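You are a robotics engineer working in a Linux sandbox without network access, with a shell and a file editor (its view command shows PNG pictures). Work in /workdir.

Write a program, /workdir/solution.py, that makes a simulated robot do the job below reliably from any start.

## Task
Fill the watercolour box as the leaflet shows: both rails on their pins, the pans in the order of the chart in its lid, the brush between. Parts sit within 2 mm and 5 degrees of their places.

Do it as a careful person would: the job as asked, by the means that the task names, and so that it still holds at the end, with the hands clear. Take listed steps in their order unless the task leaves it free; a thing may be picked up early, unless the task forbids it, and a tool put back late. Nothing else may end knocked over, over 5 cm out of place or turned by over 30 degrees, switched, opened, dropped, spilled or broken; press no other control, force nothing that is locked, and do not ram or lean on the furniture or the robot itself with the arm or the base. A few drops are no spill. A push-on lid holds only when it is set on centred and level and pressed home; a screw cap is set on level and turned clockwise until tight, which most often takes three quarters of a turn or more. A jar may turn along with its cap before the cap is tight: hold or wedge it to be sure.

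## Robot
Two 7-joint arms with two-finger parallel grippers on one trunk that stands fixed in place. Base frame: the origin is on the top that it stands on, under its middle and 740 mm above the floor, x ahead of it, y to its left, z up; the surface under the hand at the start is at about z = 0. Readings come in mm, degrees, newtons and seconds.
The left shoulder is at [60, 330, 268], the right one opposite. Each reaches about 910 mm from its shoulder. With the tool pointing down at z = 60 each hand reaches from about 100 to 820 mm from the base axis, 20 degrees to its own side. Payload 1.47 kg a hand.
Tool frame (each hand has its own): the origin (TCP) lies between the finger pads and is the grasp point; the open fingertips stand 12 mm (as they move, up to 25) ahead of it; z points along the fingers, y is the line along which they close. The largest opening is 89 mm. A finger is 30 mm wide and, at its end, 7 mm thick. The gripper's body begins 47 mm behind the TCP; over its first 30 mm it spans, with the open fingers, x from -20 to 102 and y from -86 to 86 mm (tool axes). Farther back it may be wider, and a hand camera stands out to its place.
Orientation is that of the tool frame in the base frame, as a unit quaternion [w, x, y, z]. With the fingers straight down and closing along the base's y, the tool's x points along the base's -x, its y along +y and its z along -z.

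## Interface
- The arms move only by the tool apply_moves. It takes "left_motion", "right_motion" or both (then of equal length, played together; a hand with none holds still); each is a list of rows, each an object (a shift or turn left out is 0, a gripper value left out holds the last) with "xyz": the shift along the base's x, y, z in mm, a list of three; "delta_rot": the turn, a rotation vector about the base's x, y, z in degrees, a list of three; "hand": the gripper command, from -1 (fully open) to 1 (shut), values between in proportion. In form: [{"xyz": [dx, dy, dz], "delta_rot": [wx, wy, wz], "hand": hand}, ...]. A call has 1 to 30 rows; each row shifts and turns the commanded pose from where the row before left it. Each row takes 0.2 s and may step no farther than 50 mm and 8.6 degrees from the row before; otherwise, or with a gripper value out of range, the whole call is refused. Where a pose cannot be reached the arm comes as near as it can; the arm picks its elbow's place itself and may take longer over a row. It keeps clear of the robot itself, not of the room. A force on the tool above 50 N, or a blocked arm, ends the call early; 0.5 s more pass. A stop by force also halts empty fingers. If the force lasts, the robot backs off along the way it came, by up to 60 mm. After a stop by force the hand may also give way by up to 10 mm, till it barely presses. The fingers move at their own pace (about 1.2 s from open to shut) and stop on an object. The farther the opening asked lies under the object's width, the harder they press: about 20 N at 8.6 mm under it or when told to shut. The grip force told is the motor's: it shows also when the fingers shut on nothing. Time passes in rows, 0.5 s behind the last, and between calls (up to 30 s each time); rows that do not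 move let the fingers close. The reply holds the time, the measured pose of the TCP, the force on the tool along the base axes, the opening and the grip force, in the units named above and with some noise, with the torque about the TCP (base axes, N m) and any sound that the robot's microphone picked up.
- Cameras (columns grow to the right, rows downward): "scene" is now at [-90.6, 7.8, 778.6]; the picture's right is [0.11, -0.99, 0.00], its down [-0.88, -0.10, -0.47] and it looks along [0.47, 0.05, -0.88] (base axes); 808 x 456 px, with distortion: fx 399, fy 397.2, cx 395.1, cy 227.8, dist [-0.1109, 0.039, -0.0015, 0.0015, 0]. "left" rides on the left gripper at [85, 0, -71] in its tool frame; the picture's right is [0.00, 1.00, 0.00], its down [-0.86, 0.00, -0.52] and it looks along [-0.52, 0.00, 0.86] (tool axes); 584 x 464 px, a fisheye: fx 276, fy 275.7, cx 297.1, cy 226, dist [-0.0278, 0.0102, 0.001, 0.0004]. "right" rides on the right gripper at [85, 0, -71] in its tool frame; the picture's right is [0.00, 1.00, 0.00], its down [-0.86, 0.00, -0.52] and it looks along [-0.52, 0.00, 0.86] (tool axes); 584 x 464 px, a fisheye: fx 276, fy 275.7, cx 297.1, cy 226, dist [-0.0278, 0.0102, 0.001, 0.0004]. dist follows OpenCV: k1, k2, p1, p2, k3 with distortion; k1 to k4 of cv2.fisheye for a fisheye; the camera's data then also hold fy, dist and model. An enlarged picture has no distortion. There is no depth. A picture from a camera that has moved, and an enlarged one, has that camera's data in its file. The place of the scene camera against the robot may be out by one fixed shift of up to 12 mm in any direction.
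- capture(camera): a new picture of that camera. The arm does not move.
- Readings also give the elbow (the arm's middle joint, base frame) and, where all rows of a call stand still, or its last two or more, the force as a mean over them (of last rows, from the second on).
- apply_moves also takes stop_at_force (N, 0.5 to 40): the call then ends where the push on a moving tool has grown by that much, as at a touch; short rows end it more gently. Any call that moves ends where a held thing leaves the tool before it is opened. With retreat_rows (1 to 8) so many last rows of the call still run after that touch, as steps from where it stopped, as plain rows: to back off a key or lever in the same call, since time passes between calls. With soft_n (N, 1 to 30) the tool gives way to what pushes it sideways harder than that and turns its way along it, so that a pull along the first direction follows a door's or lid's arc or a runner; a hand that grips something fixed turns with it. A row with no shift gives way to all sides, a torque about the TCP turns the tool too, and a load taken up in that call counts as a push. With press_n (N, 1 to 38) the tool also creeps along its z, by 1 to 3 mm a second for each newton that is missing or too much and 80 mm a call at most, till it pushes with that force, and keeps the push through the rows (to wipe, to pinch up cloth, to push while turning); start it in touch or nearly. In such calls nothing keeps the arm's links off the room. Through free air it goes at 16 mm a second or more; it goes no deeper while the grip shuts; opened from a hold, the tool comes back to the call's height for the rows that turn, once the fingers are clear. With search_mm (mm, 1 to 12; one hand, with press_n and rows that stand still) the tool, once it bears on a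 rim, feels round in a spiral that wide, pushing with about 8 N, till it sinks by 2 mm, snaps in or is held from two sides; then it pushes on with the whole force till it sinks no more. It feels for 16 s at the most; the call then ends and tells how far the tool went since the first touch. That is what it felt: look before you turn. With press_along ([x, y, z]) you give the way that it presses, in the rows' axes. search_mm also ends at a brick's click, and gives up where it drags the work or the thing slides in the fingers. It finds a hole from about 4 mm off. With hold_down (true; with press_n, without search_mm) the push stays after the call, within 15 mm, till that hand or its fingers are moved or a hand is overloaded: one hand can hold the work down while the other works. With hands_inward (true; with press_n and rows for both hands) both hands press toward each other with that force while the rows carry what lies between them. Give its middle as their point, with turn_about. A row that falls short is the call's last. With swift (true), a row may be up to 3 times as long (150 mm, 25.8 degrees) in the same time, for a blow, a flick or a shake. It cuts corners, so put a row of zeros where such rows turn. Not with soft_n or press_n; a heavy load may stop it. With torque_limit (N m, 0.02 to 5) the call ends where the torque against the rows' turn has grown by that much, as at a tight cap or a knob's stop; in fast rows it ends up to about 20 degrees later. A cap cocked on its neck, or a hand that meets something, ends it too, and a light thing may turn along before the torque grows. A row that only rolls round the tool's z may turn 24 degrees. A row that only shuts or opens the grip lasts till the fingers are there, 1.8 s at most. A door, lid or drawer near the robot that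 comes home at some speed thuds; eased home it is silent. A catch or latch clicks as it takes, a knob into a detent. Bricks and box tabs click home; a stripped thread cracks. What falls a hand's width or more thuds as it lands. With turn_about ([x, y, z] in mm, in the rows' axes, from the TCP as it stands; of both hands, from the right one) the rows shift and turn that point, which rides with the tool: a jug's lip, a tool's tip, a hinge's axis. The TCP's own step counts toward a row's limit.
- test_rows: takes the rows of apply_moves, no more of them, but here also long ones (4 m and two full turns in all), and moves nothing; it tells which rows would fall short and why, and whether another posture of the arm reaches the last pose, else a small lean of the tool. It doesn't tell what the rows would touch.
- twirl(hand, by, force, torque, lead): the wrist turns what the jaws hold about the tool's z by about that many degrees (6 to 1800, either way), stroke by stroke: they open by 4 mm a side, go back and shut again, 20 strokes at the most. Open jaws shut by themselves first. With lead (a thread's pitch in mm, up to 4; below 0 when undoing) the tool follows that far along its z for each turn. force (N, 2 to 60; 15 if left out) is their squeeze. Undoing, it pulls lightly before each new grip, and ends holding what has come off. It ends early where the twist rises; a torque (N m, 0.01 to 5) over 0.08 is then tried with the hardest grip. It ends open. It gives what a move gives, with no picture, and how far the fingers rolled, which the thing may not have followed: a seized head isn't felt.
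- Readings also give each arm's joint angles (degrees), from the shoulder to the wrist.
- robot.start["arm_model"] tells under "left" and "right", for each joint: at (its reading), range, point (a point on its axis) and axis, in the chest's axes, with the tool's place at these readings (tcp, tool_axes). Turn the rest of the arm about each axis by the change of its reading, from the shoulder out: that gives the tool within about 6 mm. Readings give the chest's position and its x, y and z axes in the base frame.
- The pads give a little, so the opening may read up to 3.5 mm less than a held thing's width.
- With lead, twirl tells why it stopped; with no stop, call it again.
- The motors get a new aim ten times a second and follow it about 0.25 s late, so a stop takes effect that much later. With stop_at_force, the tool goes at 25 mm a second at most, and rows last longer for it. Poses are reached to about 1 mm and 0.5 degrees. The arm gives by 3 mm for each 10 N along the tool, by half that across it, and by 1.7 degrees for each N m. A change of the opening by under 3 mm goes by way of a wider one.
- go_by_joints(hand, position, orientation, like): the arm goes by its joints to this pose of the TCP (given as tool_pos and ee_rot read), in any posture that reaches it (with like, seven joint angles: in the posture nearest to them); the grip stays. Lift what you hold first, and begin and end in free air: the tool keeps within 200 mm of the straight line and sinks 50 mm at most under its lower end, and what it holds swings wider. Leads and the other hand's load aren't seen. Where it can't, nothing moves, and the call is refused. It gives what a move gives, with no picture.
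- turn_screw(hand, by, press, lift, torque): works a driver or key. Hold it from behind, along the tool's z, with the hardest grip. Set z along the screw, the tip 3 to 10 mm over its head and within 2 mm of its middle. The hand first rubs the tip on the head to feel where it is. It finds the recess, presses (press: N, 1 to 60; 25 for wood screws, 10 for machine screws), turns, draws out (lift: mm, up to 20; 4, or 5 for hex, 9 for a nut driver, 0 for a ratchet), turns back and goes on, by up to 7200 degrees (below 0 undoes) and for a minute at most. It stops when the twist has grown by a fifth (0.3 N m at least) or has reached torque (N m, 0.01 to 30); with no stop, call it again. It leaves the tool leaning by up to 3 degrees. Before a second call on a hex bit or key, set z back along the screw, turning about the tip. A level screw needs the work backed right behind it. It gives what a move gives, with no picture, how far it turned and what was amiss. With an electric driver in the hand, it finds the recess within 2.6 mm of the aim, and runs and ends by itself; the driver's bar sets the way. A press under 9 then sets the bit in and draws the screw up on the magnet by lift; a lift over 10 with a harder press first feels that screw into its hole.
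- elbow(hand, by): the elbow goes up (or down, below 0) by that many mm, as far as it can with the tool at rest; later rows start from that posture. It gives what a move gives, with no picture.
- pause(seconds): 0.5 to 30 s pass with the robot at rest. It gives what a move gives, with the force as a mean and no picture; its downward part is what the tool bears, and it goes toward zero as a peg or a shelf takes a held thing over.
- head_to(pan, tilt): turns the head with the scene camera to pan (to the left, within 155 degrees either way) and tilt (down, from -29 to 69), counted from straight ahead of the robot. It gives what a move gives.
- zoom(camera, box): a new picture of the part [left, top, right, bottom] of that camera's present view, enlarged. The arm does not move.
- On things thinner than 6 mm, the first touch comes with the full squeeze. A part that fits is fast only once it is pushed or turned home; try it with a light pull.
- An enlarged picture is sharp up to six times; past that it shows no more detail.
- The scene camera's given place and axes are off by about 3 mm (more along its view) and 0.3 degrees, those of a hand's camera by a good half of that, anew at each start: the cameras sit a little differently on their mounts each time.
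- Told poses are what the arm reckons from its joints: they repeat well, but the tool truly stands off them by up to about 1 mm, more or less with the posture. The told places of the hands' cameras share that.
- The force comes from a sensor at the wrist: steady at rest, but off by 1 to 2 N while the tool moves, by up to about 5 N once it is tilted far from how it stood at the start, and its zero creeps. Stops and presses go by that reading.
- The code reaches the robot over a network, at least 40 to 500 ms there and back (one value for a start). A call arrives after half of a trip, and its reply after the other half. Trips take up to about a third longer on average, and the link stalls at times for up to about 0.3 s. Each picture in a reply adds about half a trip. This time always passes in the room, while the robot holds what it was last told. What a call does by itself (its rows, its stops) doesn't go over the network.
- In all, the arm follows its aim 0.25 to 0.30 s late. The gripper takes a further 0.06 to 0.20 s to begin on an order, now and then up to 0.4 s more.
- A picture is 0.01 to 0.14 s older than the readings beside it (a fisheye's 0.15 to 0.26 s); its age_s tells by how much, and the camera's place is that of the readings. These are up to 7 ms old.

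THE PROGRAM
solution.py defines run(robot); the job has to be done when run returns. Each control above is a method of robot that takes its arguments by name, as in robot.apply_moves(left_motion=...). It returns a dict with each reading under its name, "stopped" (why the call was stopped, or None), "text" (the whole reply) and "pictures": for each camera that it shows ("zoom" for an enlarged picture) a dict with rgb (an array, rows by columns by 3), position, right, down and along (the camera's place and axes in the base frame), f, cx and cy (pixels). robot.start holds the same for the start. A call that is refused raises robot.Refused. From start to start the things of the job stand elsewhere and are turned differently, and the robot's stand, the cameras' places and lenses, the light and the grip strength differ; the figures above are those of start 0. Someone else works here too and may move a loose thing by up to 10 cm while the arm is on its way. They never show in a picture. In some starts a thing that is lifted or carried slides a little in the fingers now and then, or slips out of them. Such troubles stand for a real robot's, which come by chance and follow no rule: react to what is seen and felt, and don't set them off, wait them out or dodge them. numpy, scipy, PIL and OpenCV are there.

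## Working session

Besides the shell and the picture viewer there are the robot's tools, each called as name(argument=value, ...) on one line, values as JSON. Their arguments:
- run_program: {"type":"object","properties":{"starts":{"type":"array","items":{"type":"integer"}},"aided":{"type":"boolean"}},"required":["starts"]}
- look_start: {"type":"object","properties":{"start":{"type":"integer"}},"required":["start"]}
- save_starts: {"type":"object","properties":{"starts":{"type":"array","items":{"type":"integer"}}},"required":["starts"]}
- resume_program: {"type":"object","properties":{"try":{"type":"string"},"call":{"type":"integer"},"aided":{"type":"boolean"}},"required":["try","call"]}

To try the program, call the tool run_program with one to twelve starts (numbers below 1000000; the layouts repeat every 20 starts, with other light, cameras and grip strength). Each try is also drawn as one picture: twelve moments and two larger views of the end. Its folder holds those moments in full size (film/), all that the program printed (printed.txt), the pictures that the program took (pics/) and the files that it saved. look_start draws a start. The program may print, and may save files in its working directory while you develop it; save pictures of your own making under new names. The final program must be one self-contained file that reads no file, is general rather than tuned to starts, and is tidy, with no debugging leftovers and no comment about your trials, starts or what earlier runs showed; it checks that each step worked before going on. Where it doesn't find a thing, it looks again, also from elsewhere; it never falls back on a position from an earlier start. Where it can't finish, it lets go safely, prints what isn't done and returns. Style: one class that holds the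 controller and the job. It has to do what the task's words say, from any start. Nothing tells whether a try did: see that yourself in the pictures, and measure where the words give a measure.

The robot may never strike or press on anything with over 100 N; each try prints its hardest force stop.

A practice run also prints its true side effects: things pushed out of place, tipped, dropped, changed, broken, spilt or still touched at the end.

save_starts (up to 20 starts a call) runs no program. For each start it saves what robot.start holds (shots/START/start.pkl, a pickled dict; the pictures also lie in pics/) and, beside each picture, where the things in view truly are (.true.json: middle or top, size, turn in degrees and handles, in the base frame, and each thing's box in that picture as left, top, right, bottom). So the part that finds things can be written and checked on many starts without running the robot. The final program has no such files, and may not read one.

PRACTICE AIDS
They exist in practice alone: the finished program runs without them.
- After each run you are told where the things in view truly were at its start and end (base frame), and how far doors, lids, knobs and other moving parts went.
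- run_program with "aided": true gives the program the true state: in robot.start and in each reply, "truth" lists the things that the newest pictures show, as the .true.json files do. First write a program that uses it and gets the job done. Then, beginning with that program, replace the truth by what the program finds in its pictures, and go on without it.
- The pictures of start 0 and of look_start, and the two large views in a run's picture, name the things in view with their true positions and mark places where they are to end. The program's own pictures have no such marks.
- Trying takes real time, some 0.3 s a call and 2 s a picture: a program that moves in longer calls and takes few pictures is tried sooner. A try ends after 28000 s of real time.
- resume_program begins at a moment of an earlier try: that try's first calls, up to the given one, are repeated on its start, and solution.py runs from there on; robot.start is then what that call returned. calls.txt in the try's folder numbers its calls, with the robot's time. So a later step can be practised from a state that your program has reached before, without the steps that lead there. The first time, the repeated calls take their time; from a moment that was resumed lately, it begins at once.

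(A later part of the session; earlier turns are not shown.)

```bash
cd /workdir && cat mk.sh && ./mk.sh final && wc -l solution.py && sed -n 1,330p solution.py
```

```text
#!/bin/sh
cd /workdir/src
cat a_head.py b_init.py c_vision.py d_motion.py e_find.py f_job.py g_run.py > ../final.py
if [ "$1" = final ]; then cp ../final.py ../solution.py; else cat ../final.py z_dev.py $1 > ../solution.py; fi
python3 -m py_compile ../solution.py && wc -l ../final.py
1181 ../final.py
1181 solution.py
"""Fills the watercolour box: two rails, twelve pans in the order of the chart, then the brush.

Lengths are in mm, angles in degrees, poses are 4 x 4 matrices. A part's frame lies in the middle
of its underside. The box's x runs along the rails, its y toward the lid. A block is a pose with
the low and the high corner of a cuboid in it. A grip is the tool's pose in a part's frame, a
grasp the part's pose in the tool's frame.
"""
from itertools import chain, product
from types import SimpleNamespace

import cv2
import numpy as np
from numpy.linalg import inv, norm
from scipy.ndimage import gaussian_filter, gaussian_filter1d, maximum_filter
from scipy.optimize import linear_sum_assignment
from scipy.spatial.transform import Rotation

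EX, EY, EZ = np.eye(3)
NONE = np.zeros(3)


def pose(xyz=NONE, yaw=0.0, pitch=0.0, roll=0.0):
    """The pose of a position and of turns about z, then y, then x."""
    T = np.eye(4)
    T[:3, :3] = Rotation.from_euler("ZYX", [yaw, pitch, roll], degrees=True).as_matrix()
    T[:3, 3] = xyz
    return T


def twist(v):
    """The pose of a shift and a rotation vector."""
    T = pose(v[:3])
    T[:3, :3] = Rotation.from_rotvec(v[3:], degrees=True).as_matrix()
    return T


def between(A, B):
    """The shift and the rotation vector that lead from pose A to pose B, in A's axes."""
    T = inv(A) @ B
    return np.r_[T[:3, 3], Rotation.from_matrix(T[:3, :3]).as_rotvec(degrees=True)]


def apply(T, points):
    """Points that are given in a pose's frame, in the frame outside it."""
    return np.asarray(points, float) @ T[:3, :3].T + T[:3, 3]


def unit(v):
    return v / (norm(v, axis=-1, keepdims=True) + 1e-12)


def wrap(angle):
    return (angle + 180) % 360 - 180


def yaw_of(T):
    return np.degrees(np.arctan2(-T[0, 1], T[1, 1]))


def apart(A, B):
    """The distance of two poses as seen from above."""
    return norm((A - B)[:2, 3])


def raised(T, height):
    return pose(height * EZ) @ T


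def flat(T, height=0.0):
    """A pose laid level at a height."""
    return pose((*T[:2, 3], height), yaw_of(T))


def corners(T, low, high):
    """The eight corners of a block."""
    return apply(T, list(product(*zip(low, high))))


def block(kind, T, margin=0.0):
    """The block that holds a thing at a pose, with a margin at its sides."""
    return T, np.subtract(kind.low, (margin, margin, 0)), np.add(kind.high, (margin, margin, 0))


def lowest(kind, T):
    """The height of a part's lowest corner."""
    return corners(*block(kind, T))[:, 2].min()


def aloft(kind, T):
    """A part's pose, raised to the height at which it is carried."""
    return raised(T, kind.carry - lowest(kind, T))


def gap(points, blocks):
    """The least distance of a set of points, or of each of many, from blocks; below 0 inside."""
    least = np.inf
    for T, low, high in blocks:
        q = apply(inv(T), points)
        out = np.maximum(low - q, q - high)
        least = np.minimum(least, np.min(norm(np.maximum(out, 0), axis=-1) + np.minimum(out.max(-1), 0), -1))
    return least


def altered(thing, **changes):
    """A copy of a namespace with some values changed."""
    return SimpleNamespace(**{**vars(thing), **changes})


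def edge(a, b, bright, step, face=NONE, radius=0.0, either=False):
    """Pieces of a straight edge: middle, half length, brighter side, side it shows from, radius.

    With either, bright and face are the two faces that meet there, and either may be brighter.
    """
    a, b = np.array(a, float), np.array(b, float)
    n = max(1, round(norm(b - a) / step))
    return np.array([np.r_[a + (k + 0.5) / n * (b - a), (b - a) / (2 * n), bright, face, radius, either]
                     for k in range(n)])


def rectangle(x, y, z, a, b, step):
    """The edges of a level rectangle that is darker than its border."""
    return np.vstack([piece for s in (-1, 1) for piece in (
        edge((x + s * a, y - b + 2, z), (x + s * a, y + b - 2, z), s * EX, step),
        edge((x - a + 2, y + s * b, z), (x + a - 2, y + s * b, z), s * EY, step))])


def fingertip(opening):
    """How far the fingertips stand ahead of the tool's origin."""
    return np.sqrt(58 ** 2 - (opening / 2 - 8) ** 2) - 32.55


DOWN = pose(pitch=180)
MOUNT = pose((85, 0, -71), pitch=-31) @ pose(yaw=90)
WRIST = (0, 0, -247)
QUARTER_TURNS = [twist(np.r_[NONE, v]) for v in Rotation.create_group("O").as_rotvec(degrees=True)]
# How far the tool may lean as it takes a part, and by how much it then tips it.
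LEANS = [(lean, 0) for lean in (0, 20, -20, 32, -30, 45, 60)] + [(-30, 75), (45, -75)]
TRAVEL = 150
TABLE = (pose((315, 35, 0)), (-265, -365, -20), (265, 365, 0))
LEAFLET = (pose((520, 50, 0), pitch=30), (0, -260, 0), (200, 260, 330))

ROWS = (30.5, -30.5)
POCKETS = (np.arange(6) - 2.5) * 23.4
POCKET_GRIP = 48.9
SWATCHES = [((k - 2.5) * 27.5, y, 4.0) for y in (173, 109) for k in range(6)]
# Over this spot of the box, a hand's camera sees both its walls and the chart.
VANTAGE = pose(15 * EY)
# The box's floor, front wall, hinge, lid rim, side walls, brush cradles and pins.
FITTINGS = sorted({((s * x - a, y - b, 0), (s * x + a, y + b, top)) for s in (-1, 1) for x, y, a, b, top in (
    (0, 69, 95, 136, 4), (0, -65, 95, 2, 20), (0, 68, 95, 5, 15), (0, 203, 95, 2, 15), (93, 136, 2, 69, 15),
    (93, 0, 2, 67, 20), (34, 0, 2, 9, 20), (79, ROWS[0], 3, 3, 15), (79, ROWS[1], 3, 3, 15))})

# Each kind of thing has its bounds, its turn of symmetry and its edges, with the picture channel
# that shows them, their blur, how far a coarse picture shifts them, the height and grid (mm, degrees)
# of the search for them, and the least share of them that a close picture must show.
# A part also has the least distance to another of its kind, the fingertips' height in its usual grip,
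# the least area (mm2) that a pad must cover, the fingers' play on the way in and their slack on
# letting go, its carrying height, the heights by which it is lowered into its place, and how far
# off that it may be measured.
BOX = SimpleNamespace(
    low=(-95, -67, 0), high=(95, 205, 20),
    channel="white", blur=0.12, bleed=0, level=4.0, grid=(2.0, 3), least=0.7,
    edges=np.vstack(
        [rectangle(*at, 11.75, 16.75, 12) for at in SWATCHES]
        + [edge(s * half * out - span * along + 4 * EZ, s * half * out + span * along + 4 * EZ,
                -s * out, 7, face=unit(-5 * s * out + EZ))
           for s in (-1, 1) for out, along, half, span in ((EX, EY, 89, 54), (EY, EX, 61, 82))]
        + [edge(s * half * out - span * along + 18.5 * EZ, s * half * out + span * along + 18.5 * EZ,
                -s * out, 7, face=unit(5 * s * out - EZ), radius=1.5)
           for s in (-1, 1) for out, along, half, span in ((EX, EY, 93.5, 49), (EY, EX, 65.5, 77))]))
RAIL = SimpleNamespace(
    low=(-86, -19.5, 0), high=(86, 19.5, 8), period=180,
    channel="white", blur=0.12, bleed=0, level=7.55, grid=(1.5, 3), least=0.57,
    edges=np.vstack(
        [rectangle(x, 0, 7.55, 10.65, 16.65, 5) for x in POCKETS]
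        + [edge((-70, s * 19.5, 7.55), (70, s * 19.5, 7.55), -s * EY, 4) for s in (-1, 1)]
        + [edge((s * 86, -17, 3), (s * 86, 17, 3), -s * EX, 3) for s in (-1, 1)]),
    spacing=30, tips=3.5, area=70, play=13, slack=3.5, carry=32, heights=(18, 14, 11, 9, 7, 5, 3), tolerance=1.9)
PAN = SimpleNamespace(
    low=(-10, -16, 0), high=(10, 16, 13), period=180,
    channel="white", blur=0.12, bleed=0.75, level=13.0, grid=(1.0, 6), least=0.6,
    edges=rectangle(0, 0, 13, 8.95, 14.95, 2.5),
    spacing=13, tips=6.5, area=35, play=10, slack=5, carry=32, heights=(16, 12, 9, 7.5, 6, 4, 2, 0.7), tolerance=1.9)
BRUSH = SimpleNamespace(
    low=(-86, -4.5, 0), high=(86, 4.5, 9), period=360,
    channel="red", blur=0.35, bleed=0, level=4.5, grid=(1.5, 2), least=0.7,
    edges=np.vstack(
        [edge((-80, 0, 4.5), (40, 0, 4.5), s * EY, 8, radius=-4.3) for s in (-1, 1)]
        + [edge((x, -1.5, z), (x, 1.5, z), side * EX, 0.6, face)
           for x, z, side, face in ((-86, 6.8, 1, unit(EZ - 1.5 * EX)), (44, 8.9, -1, NONE), (66, 7.9, 1, NONE))]),
    spacing=200, tips=1.0, area=185, play=13, slack=3.5, carry=32, heights=(16, 12, 9, 7, 5, 3, 1.5), tolerance=1.4)
# A pan that has fallen may show any side: its rim, its walls, or the bevel round its underside.
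FALLEN = altered(PAN, bleed=0, least=0.55, carry=42, edges=np.vstack(
    [edge((half - inset) * out + z * EZ - (span - inset) * along,
          (half - inset) * out + z * EZ + (span - inset) * along, one, 3.5, other, either=inset != 1.05)
     for s in (-1, 1) for out, along, half, span in ((s * EX, EY, 10, 15), (s * EY, EX, 16, 9))
     for bevel in [unit(2.1 * out - 1.3 * EZ)]
     for inset, z, one, other in ((1.05, 13, out, EZ), (0, 13, EZ, out), (0, 2.1, out, bevel), (1.3, 0, bevel, -EZ))]
    + [edge((10 * a, 16 * b, 2.6), (10 * a, 16 * b, 12.5), a * EX, 3.5, b * EY, either=True)
       for a in (-1, 1) for b in (-1, 1)]))

# The leaflet's steps: each part's place in the box, and how far along the box's x from its middle
# it is gripped, so that the fingers clear the pan before it and the brush's cradles.
STEPS = (
    [SimpleNamespace(name=f"rail {j + 1}", kind=RAIL, place=pose((0, y, 4)), offset=0, row=j)
     for j, y in enumerate(ROWS)]
    + [SimpleNamespace(name=f"pan {6 * j + k + 1}", kind=PAN, place=pose((POCKETS[k], y, 7)), offset=offset,
                       row=j, swatch=6 * j + k)
       for j, y in enumerate(ROWS) for k, offset in enumerate((0, 19.5, 5, 3.5, 17.5, 5))]
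    + [SimpleNamespace(name="brush", kind=BRUSH, place=pose((0, 0, 12)), offset=0)])


class BoxFiller:
    """Controls both arms and does the job. A stage that fails raises RuntimeError."""

    def __init__(self, robot):
        self.robot = robot
        self.troubles = (RuntimeError, ValueError, LookupError, cv2.error, robot.Refused)
        self.hands = [
            SimpleNamespace(name=name, side=side, shoulder=np.array([60, 330 * side]), mount=MOUNT,
                            lens=robot.start["pictures"][name], load=None, parked=False, calibrated=False,
                            park=pose(at, yaw) @ DOWN)
            for name, side, at, yaw in (("left", 1, (485, 444, 280), -135), ("right", -1, (478, -367, 280), -155))]
        self.head = None        # the head camera's data
        self.shift = NONE       # what the head camera's place is off by, against the hands' cameras
        self.box = None         # the box's pose
        self.chart = None       # the twelve colours in the lid
        self.loose = []         # kind and pose of each part on the table
        self.first = None       # the head's view at the start
        self.before = None      # the head's view before the present part was touched
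        self.focus = pose()     # where the present part was last known to be
        self.blocked = []       # blocks where the fingers met something unseen
        self.done = set()       # the names of the parts that sit in their places
        self.examined = set()   # those of them that were found there by a close look from three sides
        self.idle = 0           # the tries since the job last got further; they vary the views and grips
        self.tried = []         # the hand and the tool's pose of each grip among those tries
        self.note(robot.start)
        for hand in self.hands:
            hand.aim = hand.T

    # ---------------------------------------------------------------- measuring in pictures

    @staticmethod
    def view_of(picture, place):
        """A picture without distortion, with its camera's pose and the channels for edges.

        The colour cast is taken out; an overexposed colour counts as bright as the brightest.
        """
        rgb = picture["rgb"].astype(np.float32)
        pixels = rgb[::4, ::4].reshape(-1, 3)
        pale = pixels[(np.ptp(pixels, axis=1) < 0.3 * pixels.max(1)) & (pixels.max(1) > 70)]
        grey = np.median(pale, 0) if len(pale) > 200 else np.full(3, 128, np.float32)
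        neutral = rgb * grey.mean() / grey
        neutral += np.clip((rgb - 240) / 12, 0, 1) * (neutral.max(2, keepdims=True) - neutral)
        smooth = cv2.GaussianBlur(neutral, (0, 0), 0.6)
        return SimpleNamespace(
            T=place, f=picture["f"], centre=np.array([picture["cx"], picture["cy"]]), blocks=[],
            rgb=rgb, grey=grey, white=smooth.min(2) - 0.5 * np.ptp(smooth, axis=2),
            red=smooth[..., 0] - smooth[..., 1:].max(2))

    @staticmethod
    def sample(view, image, points):
        """The values of a view's image at points of the room, and whether they lie in it."""
        q = apply(inv(view.T), points.reshape(len(points), -1, 3))
        u = (q[..., :2] / np.maximum(q[..., 2:], 1e-3) * view.f + view.centre).astype(np.float32)
        inside = ((u > 1) & (u < np.array(image.shape[1::-1]) - 2)).all(-1)
        values = cv2.remap(image, u[..., 0], u[..., 1], cv2.INTER_LINEAR, borderMode=cv2.BORDER_REPLICATE)
        shape = points.shape[:-1]
        return values.reshape(shape + image.shape[2:]), inside.reshape(shape)

    @staticmethod
    def hidden(view, points):
        """Which points lie behind one of the view's blocks."""
        behind = np.zeros(len(points), bool)
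        for T, low, high in view.blocks:
            eye = apply(inv(T), view.T[:3, 3])
            rays = apply(inv(T), points) - eye + 1e-9
            a, b = (np.array(low) - eye) / rays, (np.array(high) - eye) / rays
            near, far = np.minimum(a, b).max(1), np.maximum(a, b).min(1)
            behind |= (near < far) & (near < 1) & (far > 0)
        return behind

    @staticmethod
    def facing(kind, eye):
        """The pieces of a kind's edges that face an eye, given in the part's frame."""
        rays, faces = unit(eye - kind.edges[:, :3]), kind.edges[:, 9:12]
        shown = (np.sum(rays * faces, 1) > 0.06) | ~faces.any(1)
        return kind.edges[shown | (kind.edges[:, 13] * np.sum(rays * kind.edges[:, 6:9], 1) > 0.06)]

    def search(self, view, kind, plane, span, turn, count):
        """The best matches of a kind's edges within span and turn of a pose, in its plane."""
        cell, step = kind.grid
        pieces = kind.edges[np.abs(kind.edges[:, 2] - kind.level) < 6]
        middles = pieces[:, :3] + pieces[:, 6:9] * (pieces[:, 12:13] - kind.bleed * cell)
        spots = np.vstack([middles + s * pieces[:, 3:6] for s in (-0.67, 0, 0.67)])
        sides = np.tile(pieces[:, 6:9], (3, 1))
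        size = int(norm(spots[:, :2], axis=1).max() / cell) + 2
        nx, ny = (np.array(span) / cell).astype(int)
        x, y = np.meshgrid(np.arange(-nx - size, nx + size + 1), np.arange(-ny - size, ny + size + 1))
        grid = apply(plane, np.stack([x * cell, y * cell, np.full(x.shape, kind.level)], -1))
        pixel = norm(plane[:3, 3] - view.T[:3, 3]) / view.f
        soft = cv2.GaussianBlur(getattr(view, kind.channel), (0, 0), 0.4 * cell / pixel)
        image, inside = self.sample(view, soft, grid)
        slope = np.dstack(np.gradient(cv2.GaussianBlur(image, (0, 0), 0.7))[::-1])
        slope *= inside[..., None] / (norm(slope, axis=2, keepdims=True) + 8)
        best, yaws = -np.inf, 0
        for yaw in np.arange(-turn, turn + 0.1, step):
            at = np.round(apply(pose(yaw=yaw), spots)[:, :2] / cell).astype(int) + size
            stencil = np.zeros((2 * size + 1, 2 * size + 1, 2), np.float32)
            np.add.at(stencil, (at[:, 1], at[:, 0]), apply(pose(yaw=yaw), sides)[:, :2] / len(at))
            score = cv2.matchTemplate(slope, stencil, cv2.TM_CCORR)
            best, yaws = np.maximum(best, score), np.where(score > best, yaw, yaws)
        j, i = np.nonzero(best == maximum_filter(best, 9))
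        return [plane @ pose(((i[k] - nx) * cell, (j[k] - ny) * cell, 0), yaws[j[k], i[k]])
                for k in np.argsort(-best[j, i])[:count]]

    def search_fallen(self, views, spot, known):
        """The best matches of a pan near a spot, lying on a face or anyhow, and apart from known blocks.

        Each view is flattened onto one level plane, whose points are taken as complex numbers.
        A direction is squared, so that it does not matter which side of an edge is brighter.
        """
        reach, size, middle = 36, 26, np.r_[spot[:2, 3], 20]
        x, y = np.meshgrid(*[np.arange(-reach - size, reach + size + 1)] * 2)
        grid = middle + np.dstack([x, y, 0 * x])
        shifts = np.array(list(product(range(-22, 23), range(-22, 23), range(-14, 17, 2))))
        shifts = shifts[gap(middle + shifts[:, None], known + [TABLE]) > 4.5]
        free = np.ones(x.shape)
        for T, low, high in known:
            if T[2, 3] + high[2] > 18:
```

```bash
cd /workdir && sed -n 330,620p solution.py
```

```text
            if T[2, 3] + high[2] > 18:
                free *= np.abs(gap(grid[:, :, None], [(T, low, np.add(high, 50 * EZ))]) + 0.5) > 1.5
        sights = []
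        for view in views:
            image, inside = self.sample(view, cv2.GaussianBlur(view.white, (0, 0), 2), grid)
            slope = np.tensordot((1j, 1), np.gradient(image), 1)
            lines = gaussian_filter(free * inside * slope ** 2 / (np.abs(slope) ** 2 + 9), 0.8)
            eye = view.T[:3, 3] - middle
            onto = np.array([1, 1j, -(eye[0] + 1j * eye[1]) / eye[2]])
            cells = np.clip(np.round([shifts @ onto.imag, shifts @ onto.real]) + reach, 0, 2 * reach).astype(int)
            sights.append((view, np.dstack([lines.real, lines.imag]).astype(np.float32), onto, tuple(cells)))

        def best(turn):
            T = pose(middle) @ turn @ pose(-6.5 * EZ)
            score = np.where(lowest(FALLEN, T) + shifts[:, 2] > -4, 0.0, -np.inf)
            for view, lines, onto, cells in sights:
                pieces = self.facing(FALLEN, apply(inv(T), view.T[:3, 3]))
                at, half = np.round((apply(T, pieces[:, :3]) - middle) @ onto), pieces[:, 3:6] @ T[:3, :3].T @ onto
                stencil = np.zeros((2 * size + 1, 2 * size + 1), np.complex64)
                np.add.at(stencil, (at.imag.astype(int) + size, at.real.astype(int) + size),
                          -half ** 2 / (np.abs(half) + 1e-6))
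                score += cv2.matchTemplate(lines, np.dstack([stencil.real, stencil.imag]), cv2.TM_CCORR)[cells]
            return score.max(), pose(shifts[score.argmax()]) @ T

        families = [([pose(yaw=yaw) @ rest for yaw in range(0, 360, 7)], 3)
                    for rest in (pose(), pose(roll=180), pose(pitch=90), pose(roll=90))]
        families.append(([pose(NONE, 137.5 * k, np.degrees(np.arccos(1 - k / 89.5))) @ pose(yaw=spin)
                          for k, spin in product(range(180), range(0, 180, 15))], 36))
        return [T @ flip for turns, count in families
                for _, T in sorted(map(best, turns), key=lambda pair: -pair[0])[:count]
                for flip in (pose(), pose(13 * EZ, roll=180))]

    def measure(self, view, kind, T, reach):
        """For each visible piece of edge, where the picture has it, as an offset across it."""
        eye, turn = view.T[:3, 3], T[:3, :3].T
        pieces = self.facing(kind, apply(inv(T), eye))
        points, half = apply(T, pieces[:, :3]), pieces[:, 3:6] @ turn
        normals = unit(np.cross(half, points - eye))
        side = np.sum(normals * (pieces[:, 6:9] @ turn), 1) + 2 * pieces[:, 13]
        normals *= np.sign(side)[:, None]
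        pixel = np.median(norm(points - eye, axis=1)) / view.f
        points += normals * (pieces[:, 12:13] - kind.bleed * max(0, pixel - 0.25))
        reach, blur = max(reach, 1.5 * pixel), max(kind.blur, 0.6 * pixel)
        step = max(blur / 2, reach / 25)
        across = np.arange(-int((reach + 3 * blur) / step) - 2, int((reach + 3 * blur) / step) + 3) * step
        values, inside = self.sample(view, getattr(view, kind.channel), points[:, None, None]
                                     + np.linspace(-0.85, 0.85, 7)[:, None, None] * half[:, None, None]
                                     + across[:, None] * normals[:, None, None])
        visible = ((np.abs(side) > 0.1) & inside.all((1, 2))
                   & ~self.hidden(view, points - half) & ~self.hidden(view, points + half))
        slope = gaussian_filter1d(values.mean(1), max(blur / step, 0.8), order=1, mode="nearest")
        slope = np.where(pieces[:, 13:], np.abs(slope), slope) * 2.5 * np.hypot(blur, pixel) / step
        middle = slope[:, 1:-1]
        peaks = (middle >= slope[:, :-2]) & (middle > slope[:, 2:]) & (np.abs(across[1:-1]) <= reach)
        i = np.where(peaks, middle * (1 - 0.5 * (across[1:-1] / reach) ** 2), -1e9).argmax(1) + 1
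        a, b, c = (slope[np.arange(len(i)), i + k] for k in (-1, 0, 1))
        strength = np.where(peaks.any(1) & (b > 5), b, 0)
        offset = np.where(strength > 0, across[i] + step / 2 * (a - c) / np.minimum(a - 2 * b + c, -1e-9), 0)
        return np.c_[points, normals, offset, strength, np.full(len(i), pixel)][visible]

    def fit(self, views, kind, guess, spread, reach):
        """The pose near a guess that lays a kind's edges on those of the pictures.

        spread tells how far each shift and turn may stray. share is the part of the visible
        edges that was met, count their number, merit the product of both, and contrast their
        usual step in brightness.
        """
        T, prior = guess, np.diag(1 / np.array(spread, float) ** 2)
        for reach in np.geomspace(reach, 3.3 * kind.blur, 4):
            rows = np.vstack([self.measure(view, kind, T, reach) for view in views])
            if len(rows) < 8:
                return SimpleNamespace(T=guess, share=0.0, count=0, merit=0.0, contrast=0.0)
            points, normals = apply(inv(T), rows[:, :3]), rows[:, 3:6] @ T[:3, :3]
            offset, strength, pixel = rows[:, 6:].T
            J = np.hstack([normals, np.radians(np.cross(points, normals))])
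            noise = np.hypot(kind.blur, 0.5 * pixel)
            change, strayed = np.zeros(6), between(guess, T)
            for scale in np.geomspace(max(reach, 2 * noise.mean()), max(reach / 4, noise.mean()), 6):
                weight = np.minimum(strength / 15, 1) / noise ** 2 / (1 + ((offset - J @ change) / scale) ** 2) ** 2
                change = np.linalg.solve(J.T @ (J * weight[:, None]) + prior,
                                         J.T @ (weight * offset) - prior @ strayed)
            T = T @ twist(change)
        met = (strength > 0) & (np.abs(offset - J @ change) < 2 * noise)
        return SimpleNamespace(T=T, share=met.mean(), count=int(met.sum()), merit=met.sum() * met.mean(),
                               contrast=np.percentile(strength * met, 25))

    def best_fit(self, views, kind, guesses, spread, reach):
        """The best of the fits near several guesses. Edges that are missing count much against a fit."""
        return max((self.fit(views, kind, T, spread, reach) for T in guesses),
                   key=lambda seen: seen.count * seen.share ** 3)

    def reconcile(self, views, kind, T, spread):
        """A fit made anew after shifting each view a little toward it, as the arm's places are not exact."""
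        shifts = [(T - self.fit([view], kind, T, (0.4, 0.4, 0.4, 0.01, 0.01, 0.01), 1).T)[:3, 3] for view in views]
        return self.fit([altered(view, T=pose(shift) @ view.T) for view, shift in zip(views, shifts)],
                        kind, T, spread, 1)

    def colour(self, view, T):
        """The colour of a patch at a pose, against the table's grey."""
        x, y = np.meshgrid(np.linspace(-5, 5, 7), np.linspace(-10, 10, 11))
        patch, _ = self.sample(view, view.rgb, apply(T, np.stack([x, y, 0 * x], -1)))
        return np.median(patch, (0, 1)) / view.grey

    # ---------------------------------------------------------------- moving the arms

    def note(self, reply):
        """Keeps the readings of a reply."""
        for hand in self.hands:
            hand.T = pose(reply[hand.name + "_tool_pos"])
            hand.T[:3, :3] = Rotation.from_quat(np.roll(reply[hand.name + "_ee_rot"], -1)).as_matrix()
            hand.opening = reply[hand.name + "_opening"]
            hand.turn = hand.side * reply[hand.name + "_joint angles"][6]
        return reply

    @staticmethod
    def polar(hand, T):
        """The wrist's distance and bearing from the shoulder; the tool's height, turn, lean and roll."""
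        x, y = apply(T, WRIST)[:2] - hand.shoulder
        bearing = np.degrees(np.arctan2(y, x))
        yaw, lean, roll = Rotation.from_matrix((T @ DOWN)[:3, :3]).as_euler("ZYX", degrees=True)
        return np.array([np.hypot(x, y), bearing, T[2, 3], wrap(yaw - bearing + 180), lean, roll])

    def arc(self, hand, start, goal, count, turn=None):
        """So many poses from start to goal, round the shoulder and within the last joint's range."""
        a, b = self.polar(hand, start), self.polar(hand, goal)
        if turn is not None:
            a[3] = turn + wrap(a[3] - turn)
        poses = []
        for radius, bearing, z, turn, lean, roll in np.linspace(a, b, count + 1):
            T = pose(z * EZ, turn + bearing - 180, lean, roll) @ DOWN
            T[:2, 3] = hand.shoulder + apply(pose(yaw=bearing), radius * EX)[:2] - apply(T, WRIST)[:2]
            poses.append(T)
        return poses

    @staticmethod
    def rows(poses):
        """The rows of apply_moves that lead along poses."""
        return [{"xyz": list(B[:3, 3] - A[:3, 3]),
                 "delta_rot": list(Rotation.from_matrix(B[:3, :3] @ A[:3, :3].T).as_rotvec(degrees=True))}
                for A, B in zip(poses, poses[1:])]

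    def move(self, hand, goal, step=45, guard=None, exact=True):
        """Moves a hand to a pose, at most step a row; unless exact, as near to it as it gets.

        Returns the force on the tool at rest there, or None if it grew by guard on the way.
        """
        hand.parked = False
        coarse = self.rows(self.arc(hand, hand.aim, goal, 10, hand.turn))
        count = int(10 * max(max(norm(row["xyz"]) / step, norm(row["delta_rot"]) / 8) for row in coarse)) + 1
        rows = self.rows(self.arc(hand, hand.aim, goal, count, hand.turn)) + [{"xyz": [0, 0, 0]}] * 2
        options = {"stop_at_force": guard} if guard else {}
        for end in range((len(rows) - 1) % 30 + 1, len(rows) + 1, 30):
            options[hand.name + "_motion"] = rows[max(0, end - 30):end]
            reply = self.note(self.robot.apply_moves(**options))
            hand.aim, stopped = hand.T, reply["stopped"]
            self.check_hold(hand, stopped)
            if stopped and guard:
                return None
            if stopped:
                raise RuntimeError(stopped)
        if np.abs(between(goal, hand.T)).max() < 6:
            hand.aim = goal
        elif exact:
            raise RuntimeError(f"the {hand.name} arm fell short")
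        return np.array(reply.get(hand.name + "_mean force", reply[hand.name + "_ft_force"]))

    def check_hold(self, hand, stopped=None):
        """Keeps track of a hand's load, and makes sure that it is still between the fingers."""
        if hand.load:
            self.focus = hand.T @ hand.load.grasp
            if "left the tool" in (stopped or "") or not -4 < hand.opening - hand.load.width < 2:
                width, hand.load = hand.load.width, None
                self.grip(hand, max(hand.opening, width) + 3)
                raise RuntimeError("the part is not in the fingers")

    def rise(self, hand):
        """Takes a hand up to travelling height: first backward if it leans, and off the trunk if need be."""
        if hand.aim[2, 3] < 90 and hand.aim[2, 2] > -0.98:
            self.move(hand, hand.aim @ pose(-30 * EZ), step=15, exact=False)
        for ahead in (0, 60):
            if hand.aim[2, 3] < TRAVEL - 10:
                self.move(hand, pose((ahead, 0, TRAVEL - hand.aim[2, 3])) @ hand.aim, exact=False)

    def descend(self, hand, goal, heights):
        """Comes down to a pose by stages, trimming away what the arm stays off its aim.

        It ends where something bears on the tool, and returns the height that is left.
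        """
        trim, rest = NONE, None
        for height in heights:
            stage = goal @ pose(-height * EZ)
            force = self.move(hand, pose(trim) @ stage, guard=8)
            rest = force if rest is None else rest
            if force is None or norm(force - rest) > 2.5:
                break
            trim = trim + 0.3 * (stage - hand.T)[:3, 3]
        return -between(goal, hand.T)[2]

    def grip(self, hand, opening):
        """Opens or shuts the fingers to an opening."""
        if abs(hand.opening - opening) > 1.5:
            self.note(self.robot.apply_moves(**{hand.name + "_motion": [{"hand": max(-1, 1 - opening / 44.5)}]}))

    def park(self):
        """Takes the arms out of the head camera's view, with their elbows up."""
        for hand in self.hands:
            if not hand.parked:
                self.rise(hand)
                self.move(hand, hand.park, exact=False)
                _, bearing, _, turn, _, _ = self.polar(hand, hand.park)
                self.note(self.robot.go_by_joints(
                    hand=hand.name, position=list(hand.park[:3, 3]),
                    orientation=list(np.roll(Rotation.from_matrix(hand.park[:3, :3]).as_quat(), 1)),
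                    like=[-hand.side * bearing, -8, 0, 117, 0, 71, hand.side * turn]))
                hand.aim, hand.parked = hand.park, True

    def reaches(self, hand, route):
        """Whether the arm, from where it is, can follow a route of poses."""
        poses = [hand.aim]
        for goal in route:
            poses += self.arc(hand, poses[-1], goal, 30 // len(route))[1:]
        return "every row is in reach" in self.robot.test_rows(**{hand.name + "_motion": self.rows(poses)})["text"]

    def strain(self, hand, poses, points):
        """The cost of how near poses bring an arm to its limits, the trunk and the other arm.

        It also counts how near they bring some points on the tool to the leaflet.
        """
        radius, _, _, turn, _, _ = np.transpose([self.polar(hand, T) for T in poses])
        if radius.min() < 214 or radius.max() > 715 or np.abs(turn).max() > 168:
            return np.inf
        tools, wrists = (np.array([apply(T, at)[:2] for T in poses]) for at in (NONE, WRIST))
        other, leaning = hand.shoulder * (1, -1), norm(tools - wrists, axis=1) > 60
        crowding = np.r_[230 - norm(tools - other, axis=1), leaning * (310 - norm(wrists - other, axis=1)),
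                         leaning * 2 * (110 - wrists[:, 0]), 0].max()
        return (np.abs(radius - 440).max() / 15 + max(0, 230 - radius.min()) + max(0, np.abs(turn).max() - 130) / 2
                + crowding + 40 * np.exp(-gap(np.vstack([apply(T, points) for T in poses]), [LEAFLET]) / 12))

    # ---------------------------------------------------------------- taking pictures

    def zoom(self, camera, box):
        """An enlarged picture of a box of pixels, and the pose of its camera as told."""
        height, width = self.robot.start["pictures"][camera]["rgb"].shape[:2]
        box = np.clip(np.round(box), (0, 0, 40, 40), (width - 40, height - 40, width, height)).astype(int)
        picture = self.robot.zoom(camera=camera, box=box.tolist())["pictures"]["zoom"]
        told = pose(picture["position"])
        told[:3, :3] = Rotation.from_matrix(np.transpose([picture[k] for k in ("right", "down", "along")])).as_matrix()
        return picture, told

    def overlook(self):
        """The head camera's view of the table, with the level pose and the span that it covers."""
        lens = self.head
        q = (corners(*TABLE) - lens["position"]) @ np.transpose([lens[k] for k in ("right", "down", "along")])
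        matrix = np.array([[lens["f"], 0, lens["cx"]], [0, lens["fy"], lens["cy"]], [0, 0, 1]])
        u = cv2.projectPoints(q, NONE, NONE, matrix, np.array(lens["dist"]))[0][:, 0]
        picture, told = self.zoom("scene", np.r_[u.min(0), u.max(0)])
        view = self.view_of(picture, pose(self.shift) @ told)
        view.plane, view.span = TABLE[0], TABLE[2][:2]
        return view

    def look(self, hand, points):
        """A hand camera's view of points of the room, with the fingers and the seated pans as blocks."""
        q = apply(inv(hand.T @ hand.mount), points)
        q = np.clip(q[:, :2] / np.maximum(q[:, 2:], 1), -0.9, (0.9, 0.55))
        q = np.array([q.min(0), q.max(0)])
        lens = hand.lens
        angle = np.arctan(norm(q, axis=1, keepdims=True))
        u = unit(q) * angle * (1 + lens["dist"][0] * angle ** 2) * lens["f"] + (lens["cx"], lens["cy"])
        picture, told = self.zoom(hand.name, u.ravel())
        tool = hand.T.copy()
        tool[:3, :3] = told[:3, :3] @ MOUNT[:3, :3].T
        view = self.view_of(picture, tool @ hand.mount)
        view.tool, half, tip = tool, hand.opening / 2, fingertip(hand.opening)
        view.blocks = [(tool, (-20, -90, -80), (30, 90, -47))] + self.seated(PAN)
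        for side in (pose(), pose(yaw=180)):
            view.blocks += [(tool @ side, (-16.5, half, -20), (16.5, half + 7.5, tip)),
                            (tool @ side, (-16.5, half, -20), (16.5, half + 13, tip - 12)),
                            (tool @ side, (-16.5, half, -60), (16.5, half + 40, tip - 35))]
        return view

    def lookouts(self):
        """The hands' views of the table from above, for what the head does not see."""
        for hand in self.hands:
            for x, y in ((330, 230), (330, 20), (170, 60)):
                self.move(hand, pose((x, hand.side * y, 260), -90) @ DOWN)
                below = pose(apply(hand.T, (-90, 0, 260)))
                view = self.look(hand, corners(below, (-300, -300, 0), (300, 300, 0)))
                view.plane, view.span = below, (230, 230)
                yield view
            self.park()
```

```bash
cd /workdir && sed -n 620,900p solution.py
```

```text
    def study(self, kind, spot):
        """Three close views of a part's surroundings, from above and two sides; none if out of reach."""
        scale, options = 1 if kind is PAN else 1.6, []
        for hand, yaw in product(self.hands, range(0, 360, 30)):
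            route = [pose((*spot[:2, 3], 0), yaw) @ pose(85 * EX + scale * np.array(at)) @ DOWN
                     for at in ((-15, 0, TRAVEL), (-15, 0, 90), (-90, 70, 90), (-90, -70, 90))]
            whim = min(3 * self.idle, 15) * np.cos(np.radians(yaw + 137.5 * self.idle))
            options.append((self.strain(hand, route, self.outline(40)) + whim, hand, route))
        for cost, hand, route in sorted(options, key=lambda option: option[0])[:6]:
            if cost < 100 and self.reaches(hand, route):
                self.grip(hand, 40)
                self.move(hand, route[0])
                views = []
                for T in route[1:]:
                    self.move(hand, T)
                    views.append(self.look(hand, corners(*block(kind, flat(spot, 8), 24 * scale ** 2))))
                if self.over_box(spot):
                    self.move(hand, raised(self.box @ DOWN, 80))
                    self.sight_box(hand)
                self.park()
                return views
        return []

    def seated(self, *kinds, margin=0.0):
        """The parts of some kinds that sit in the box, as blocks."""
        return [block(step.kind, self.box @ step.place, margin) for step in STEPS
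                if step.name in self.done and any(step.kind is kind for kind in kinds)]

    @staticmethod
    def carried(hand, margin=0.0):
        """What a hand holds, as blocks."""
        return [block(hand.load.kind, hand.T @ hand.load.grasp, margin)] if hand.load else []

    def over_box(self, T):
        """Whether a pose lies over the box or its lid."""
        return gap([flat(T, 10)[:3, 3]], [block(BOX, self.box)]) < 0

    def calibrate(self, hand):
        """Measures where a hand's camera sits: across its view by the fingers, along it by the box."""
        self.grip(hand, 40)
        self.move(hand, raised(self.box @ DOWN, TRAVEL))
        self.move(hand, raised(self.box @ DOWN, 80))
        half, tip = hand.opening / 2, fingertip(hand.opening)
        fingers = SimpleNamespace(channel="white", blur=0.12, bleed=0, edges=np.vstack([
            piece for s in (-1, 1) for piece in (
                edge((15.9, s * (half + 7), tip - 18), (15.9, s * (half + 7), tip - 6), s * EY, 2),
                edge((15, s * (half + 2.5), tip - 1), (15, s * (half + 5.5), tip - 1), EZ, 1),
                edge((9, s * half, tip - 0.96), (-9, s * half, tip - 0.96), EZ, 3),
                edge((-14.6, s * half, tip - 8), (-14.6, s * half, tip - 24), -EX, 2.7))]))
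        view = self.look(hand, corners(hand.T, (-16, -half - 10, tip - 25), (16, half + 10, tip + 3)))
        seen = self.fit([altered(view, blocks=[])], fingers, view.tool, (2, 2, 3, 0.05, 0.05, 0.15), 4)
        if seen.share < 0.6:
            raise RuntimeError("the fingers do not show clearly")
        hand.mount = pose(-between(view.tool, seen.T)[:3]) @ MOUNT
        view = self.sight_box(hand)
        seen = self.fit([view], BOX, self.box, (3, 3, 5, 0.1, 0.1, 2), 2.5)
        if seen.share < BOX.least:
            raise RuntimeError("the box does not show clearly")
        hand.mount = pose(seen.T[2, 3] * np.array([-0.94, 0, 1])) @ hand.mount
        hand.calibrated = True

    # ---------------------------------------------------------------- finding things

    def find_box(self, view):
        """Takes the box's pose, and at first the chart's colours, from a view of the table that shows them."""
        starts = [pose(nearer * unit((view.T - T)[:3, 3])) @ T
                  for T in self.search(view, BOX, view.plane, view.span, 180, 3) for nearer in (0, -9, 9)]
        seen = self.best_fit([view], BOX, starts, (5, 5, 10, 0.3, 0.3, 3), 4)
        if seen.share < 0.65 or seen.count < 100:
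            return False
        view.T = raised(view.T, -seen.T[2, 3])
        self.box = flat(seen.T)
        if self.chart is None:
            self.chart = np.array([self.colour(view, self.box @ pose(at)) for at in SWATCHES])
        return True

    def survey(self):
        """Finds the box, with the head or else with the hands. Returns the head's view."""
        self.park()
        view = self.overlook()
        if not any(map(self.find_box, chain([view], self.lookouts()))):
            raise RuntimeError("the box is not in sight")
        self.park()
        view.box = self.box
        self.first = self.first or view
        return view

    def is_brush(self, view, T):
        """Whether a pose has the brush's outline, and the colours of its red handle, ferrule and hair."""
        x, y = np.meshgrid(np.r_[-96, 54, 75, -76:40:8], np.arange(-3, 4))
        red = self.sample(view, view.red, apply(T, np.dstack([x, y, 0 * x + 4.5])))[0].max(0)
        handle = np.percentile(red[3:], 20)
        return (handle > 20 and max(red[:2]) < 0.5 * handle and red[2] > 0.2 * handle
                and self.fit([view], BRUSH, T, (3, 3, 8, 0.01, 2, 3), 3).share > 0.6)

    def find_loose(self, view, kind):
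        """The poses of a kind's level parts that a view shows outside their places, the surest first."""
        if kind is BRUSH:
            return [T for T in self.search(view, kind, raised(view.plane, 12), view.span, 180, 12)
                    if self.is_brush(view, T)]
        taken = [T for T, _, _ in self.seated(kind)]
        if kind is PAN:
            fits = [self.fit([view], kind, T, (3, 3, 0.3, 0.3, 0.3, 4), 2)
                    for T in self.search(view, kind, view.plane, view.span, 90, 120)]
            fits = sorted((seen for seen in fits if seen.contrast > 40), key=lambda seen: -seen.contrast)
            taken += [self.box @ pose(at) for at in SWATCHES]
        else:
            fits = sorted((self.fit([view], kind, T, (3, 3, 4, 0.3, 0.3, 4), 2)
                           for T in self.search(view, kind, view.plane, view.span, 90, 8)),
                          key=lambda seen: -seen.count)
        poses = []
        for seen in fits:
            if (all(apart(seen.T, T) > kind.spacing for T in taken + poses)
                    and seen.count > 0.85 * len(kind.edges) and gap([seen.T[:3, 3]], [LEAFLET]) > -3):
                poses.append(flat(seen.T))
        return poses

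    def unlikeness(self, view, T):
        """How far the paint of a pan is from each colour of the chart."""
        off = self.colour(view, T @ pose(13 * EZ)) - self.chart
        return norm(off - 0.5 * off.mean(1, keepdims=True), axis=1)

    def pan_shown(self, view, step):
        """The swatch that is most like the pan in a step's place, or None if a view shows no pan there."""
        place = self.box @ step.place
        seen = self.best_fit([view], PAN, [place] + self.search(view, PAN, place, (4, 4), 0, 1),
                             (2, 2, 0.3, 0.3, 0.3, 3), 2)
        return self.unlikeness(view, seen.T).argmin() if seen.share > 0.7 and apart(seen.T, place) < 4 else None

    def take_stock(self, view, step):
        """Notes the parts that lie on the table in a view. Returns the poses of all that fit a step."""
        for kind in (RAIL, PAN, BRUSH):
            steps = [other for other in STEPS if other.kind is kind and other.name not in self.done]
            poses = self.find_loose(view, kind)[:len(steps) + 3 * (kind is PAN)] if steps else []
            self.loose += [(kind, T) for T in poses if not self.over_box(T)]
            if kind is step.kind:
                wanted, swatches = poses, [other.swatch for other in steps if kind is PAN]
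        if step.kind is not PAN:
            return wanted
        costs = np.reshape([self.unlikeness(view, T) for T in wanted], (-1, 12))[:, swatches]
        return [wanted[i] for i, j in zip(*linear_sum_assignment(np.minimum(costs, 0.5)))
                if swatches[j] == step.swatch and costs[i, j] < 0.4]

    def changes(self, view, earlier):
        """Where the head's view shows something that an earlier one did not, even if the box has moved."""
        x, y = np.meshgrid(*[np.arange(-span, span, 1.5) for span in view.span])
        grid = apply(view.plane, np.dstack([x, y, 0 * x + 16]))
        now, inside = self.sample(view, view.rgb / view.grey, grid)
        then = earlier.rgb / earlier.grey
        detail, as_table, as_box = (gaussian_filter(np.abs(now - other).max(2), 5) for other in (
            gaussian_filter(now, (8, 8, 0)), self.sample(view, then, grid)[0],
            self.sample(earlier, then, apply(earlier.box @ inv(view.box), grid))[0]))
        news = inside * np.minimum(as_table, as_box)
        return [pose(at) for at in grid[(news == maximum_filter(news, 15)) & (news > 0.12) & (detail > 0.08)]]

    def search_leaning(self, view, kind, spot):
        """The best matches of a rail or the brush that lies near a spot, at any height and slant."""
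        roughs = (self.search(view, kind, flat(spot, 10), (22, 22), 24, 2)
                  + self.search(view, kind, flat(spot, 10), (60, 60), 24, 4))
        return [T for rough, z, pitch, roll in product(roughs, (-8, 0, 8), (-6, 0, 6), (-22, 0, 22))
                if kind is RAIL or roll == 0
                for T in self.search(view, kind, rough @ pose(z * EZ, 0, pitch, roll), (9, 9), 0, 1)]

    def examine(self, kind, spot, known):
        """The pose of a part that lies anyhow near a spot and is none of the known blocks, or None."""
        views = self.study(kind, spot)
        if not views:
            return None
        if kind is PAN:
            kind, guesses = FALLEN, self.search_fallen(views, spot, known)
        else:
            guesses = self.search_leaning(views[0], kind, spot)
        spread = (3, 3, 3, 0.01 if kind is BRUSH else 8, 8, 8)
        fits = sorted((self.fit(views, kind, T, spread, 2.5) for T in guesses), key=lambda seen: -seen.merit)
        poses = [seen.T for seen in fits if lowest(kind, seen.T) > -2
                 and gap([corners(*block(kind, seen.T)).mean(0)], known) > 1]
        fits = sorted((self.reconcile(views, kind, T, spread) for T in poses[:10]), key=lambda seen: -seen.merit)
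        return next((seen.T for seen in fits if seen.share > 0.68 and seen.count > 0.7 * len(kind.edges)), None)

    def find_stray(self, step, view, wanted):
        """Looks closely wherever a part that went astray may lie. Returns its pose, or None."""
        known = self.seated(step.kind)
        if step.kind is PAN:
            known += [block(PAN, T) for kind, T in self.loose if kind is PAN and not any(T is W for W in wanted)]
            spots = wanted + self.changes(view, self.before or view) + [
                T for T in self.changes(view, self.first) if not self.over_box(T)]
            spots.sort(key=lambda T: apart(T, self.focus))
        else:
            spots = sorted(wanted, key=lambda T: apart(T, self.focus))
            spots.insert(sum(apart(T, self.focus) < 100 for T in spots), self.focus)
        spots = [T for k, T in enumerate(spots) if all(apart(T, other) > 15 for other in spots[:k])]
        return next((T for T in (self.examine(step.kind, spot, known) for spot in spots[:5]) if T is not None), None)

    def locate(self, step, view, wary):
        """The kind and the poses of what could be taken up for a step."""
        self.loose = []
        wanted = self.take_stock(view, step)
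        parts = [T for T in wanted if not self.over_box(T)]
        if wary or not parts or len(parts) < len(wanted):
            stray = self.find_stray(step, view, wanted)
            if stray is not None and step.kind is not PAN:
                return step.kind, [stray]
            if stray is not None and not any(np.abs(between(T, stray)[:3]).max() < 3 and stray[2, 2] > 0.99
                                             for T in parts):
                return FALLEN, [stray]
        else:
            self.before = view
        others = ([T for T in self.take_stock(other, step) if not self.over_box(T)] for other in self.lookouts())
        parts = next(filter(None, chain([parts], others)), None)
        self.park()
        if not parts:
            raise RuntimeError(f"{step.name} is not in sight")
        return step.kind, parts

    def match(self, view, kind, guess, span, turn=12):
        """The pose of a thing that lies within span and turn of a guess, and is tilted like it."""
        if kind is FALLEN:
            roughs, spread = [guess], np.r_[3 - 2.7 * np.abs(guess[2, :3]), 0.5, 0.5, 0.5]
        else:
            roughs, spread = [guess] + self.search(view, kind, guess, (span, span), turn, 3), (3, 3, 1, 0.2, 0.2, 3)
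        starts = [pose((x, y, 0)) @ T for T in roughs for x, y in product((0, -1.8, 1.8), repeat=2)]
        seen = self.best_fit([view], kind, starts, spread, 2.5)
        if seen.share < kind.least or seen.count < 18:
            raise RuntimeError("a thing is no longer where it was seen")
        return guess @ twist(between(guess, seen.T) * (1, 1, 1, 0, 0, 1))

    def sight_box(self, hand):
        """Measures the box from above it. Returns the view."""
        view = self.look(hand, corners(self.box, (-105, -75, 4), (105, 130, 4)))
        cover = view.blocks + self.carried(hand, 2) + self.seated(RAIL, PAN, margin=2)
        box = flat(self.match(altered(view, blocks=cover), BOX, self.box, 120, 45))
        if apart(box, self.box) < 18:
            self.shift = self.shift + (box - self.box)[:3, 3]
        self.box = box
        return view

    def sight_pocket(self, hand, step):
        """Measures a pan's pocket, as its rail has play on the pins. Returns its pose and the view."""
        place, rail = self.box @ step.place, STEPS[step.row].place
        view = self.look(hand, np.vstack([corners(place, (-30, -24, 5), (18, 24, 5)), corners(*self.carried(hand)[0])]))
        seen = self.fit([altered(view, blocks=view.blocks + self.carried(hand))],
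                        RAIL, self.box @ rail, (1.5, 1.5, 0.2, 0.2, 0.2, 0.5), 2)
        place = seen.T @ inv(rail) @ step.place
        return flat(place, place[2, 3]) if seen.share > RAIL.least else None, view

    # ---------------------------------------------------------------- choosing a grip

    @staticmethod
    def hold(width, offset, height, lean=0):
        """A grip across y, with the middle of the fingers' ends at an offset along x and a height."""
        return pose((offset, 0, height), pitch=lean) @ pose(fingertip(width) * EZ) @ DOWN

    @staticmethod
    def outline(opening):
        """Points on the fingers, their links, the gripper's body and the camera, in the tool's frame."""
        half, tip = opening / 2, fingertip(opening)
        return np.array([(x, s * (half + out), tip - back) for s in (-1, 1) for x in np.linspace(-15.5, 15.5, 9)
                         for out, back in ((0, 0), (3.5, 0), (7, 0), (7, 6), (12.5, 12), (20, 30), (40, 70))]
                        + [(102, y, -61) for y in (-25, 0, 25)])

    def risk(self, tools, width, play, obstacles):
        """For each of some tool poses, the cost of how near the fingers come to things, open or shut."""
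        points = np.vstack([self.outline(width), self.outline(width + play)])
        room = gap(np.array([apply(T, points) for T in tools]), obstacles)
        return 100 * np.exp(-room / 1.5) + 30 * np.exp(-room / 6)

    def obstacles(self, kind, part):
        """The blocks that the fingers must clear at a part, with a floor for whatever it lies on."""
        blocks = [block(other, T) for other, T in self.loose if other.low != kind.low or apart(T, part) > kind.spacing]
        blocks += self.seated(RAIL, PAN, BRUSH) + [(self.box, *fitting) for fitting in FITTINGS] + self.blocked
        return ([other for other in blocks if gap([part[:3, 3]], [other]) < 130]
                + [(raised(TABLE[0], max(0, lowest(kind, part) - 3)), *TABLE[1:])])

    def free_spot(self, kind, T):
        """A part's pose, moved to a bare spot of the table nearby that both hands reach."""
        blocks = [block(*other) for other in self.loose] + [block(BOX, self.box)]
        cover = apply(T, list(product(*np.linspace(kind.low, kind.high, 7).T[:2], [0]))) - T[:3, 3]
        spots = [np.array([x, y, 5]) for x in range(150, 440, 20) for y in range(-200, 260, 20)
                 if all(260 < norm((x, y) - hand.shoulder) < 640 for hand in self.hands)]
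        spot = max(spots, key=lambda at: min(gap(at + cover * (1, 1, 0), blocks), 45) - 0.03 * norm(at - T[:3, 3]))
```

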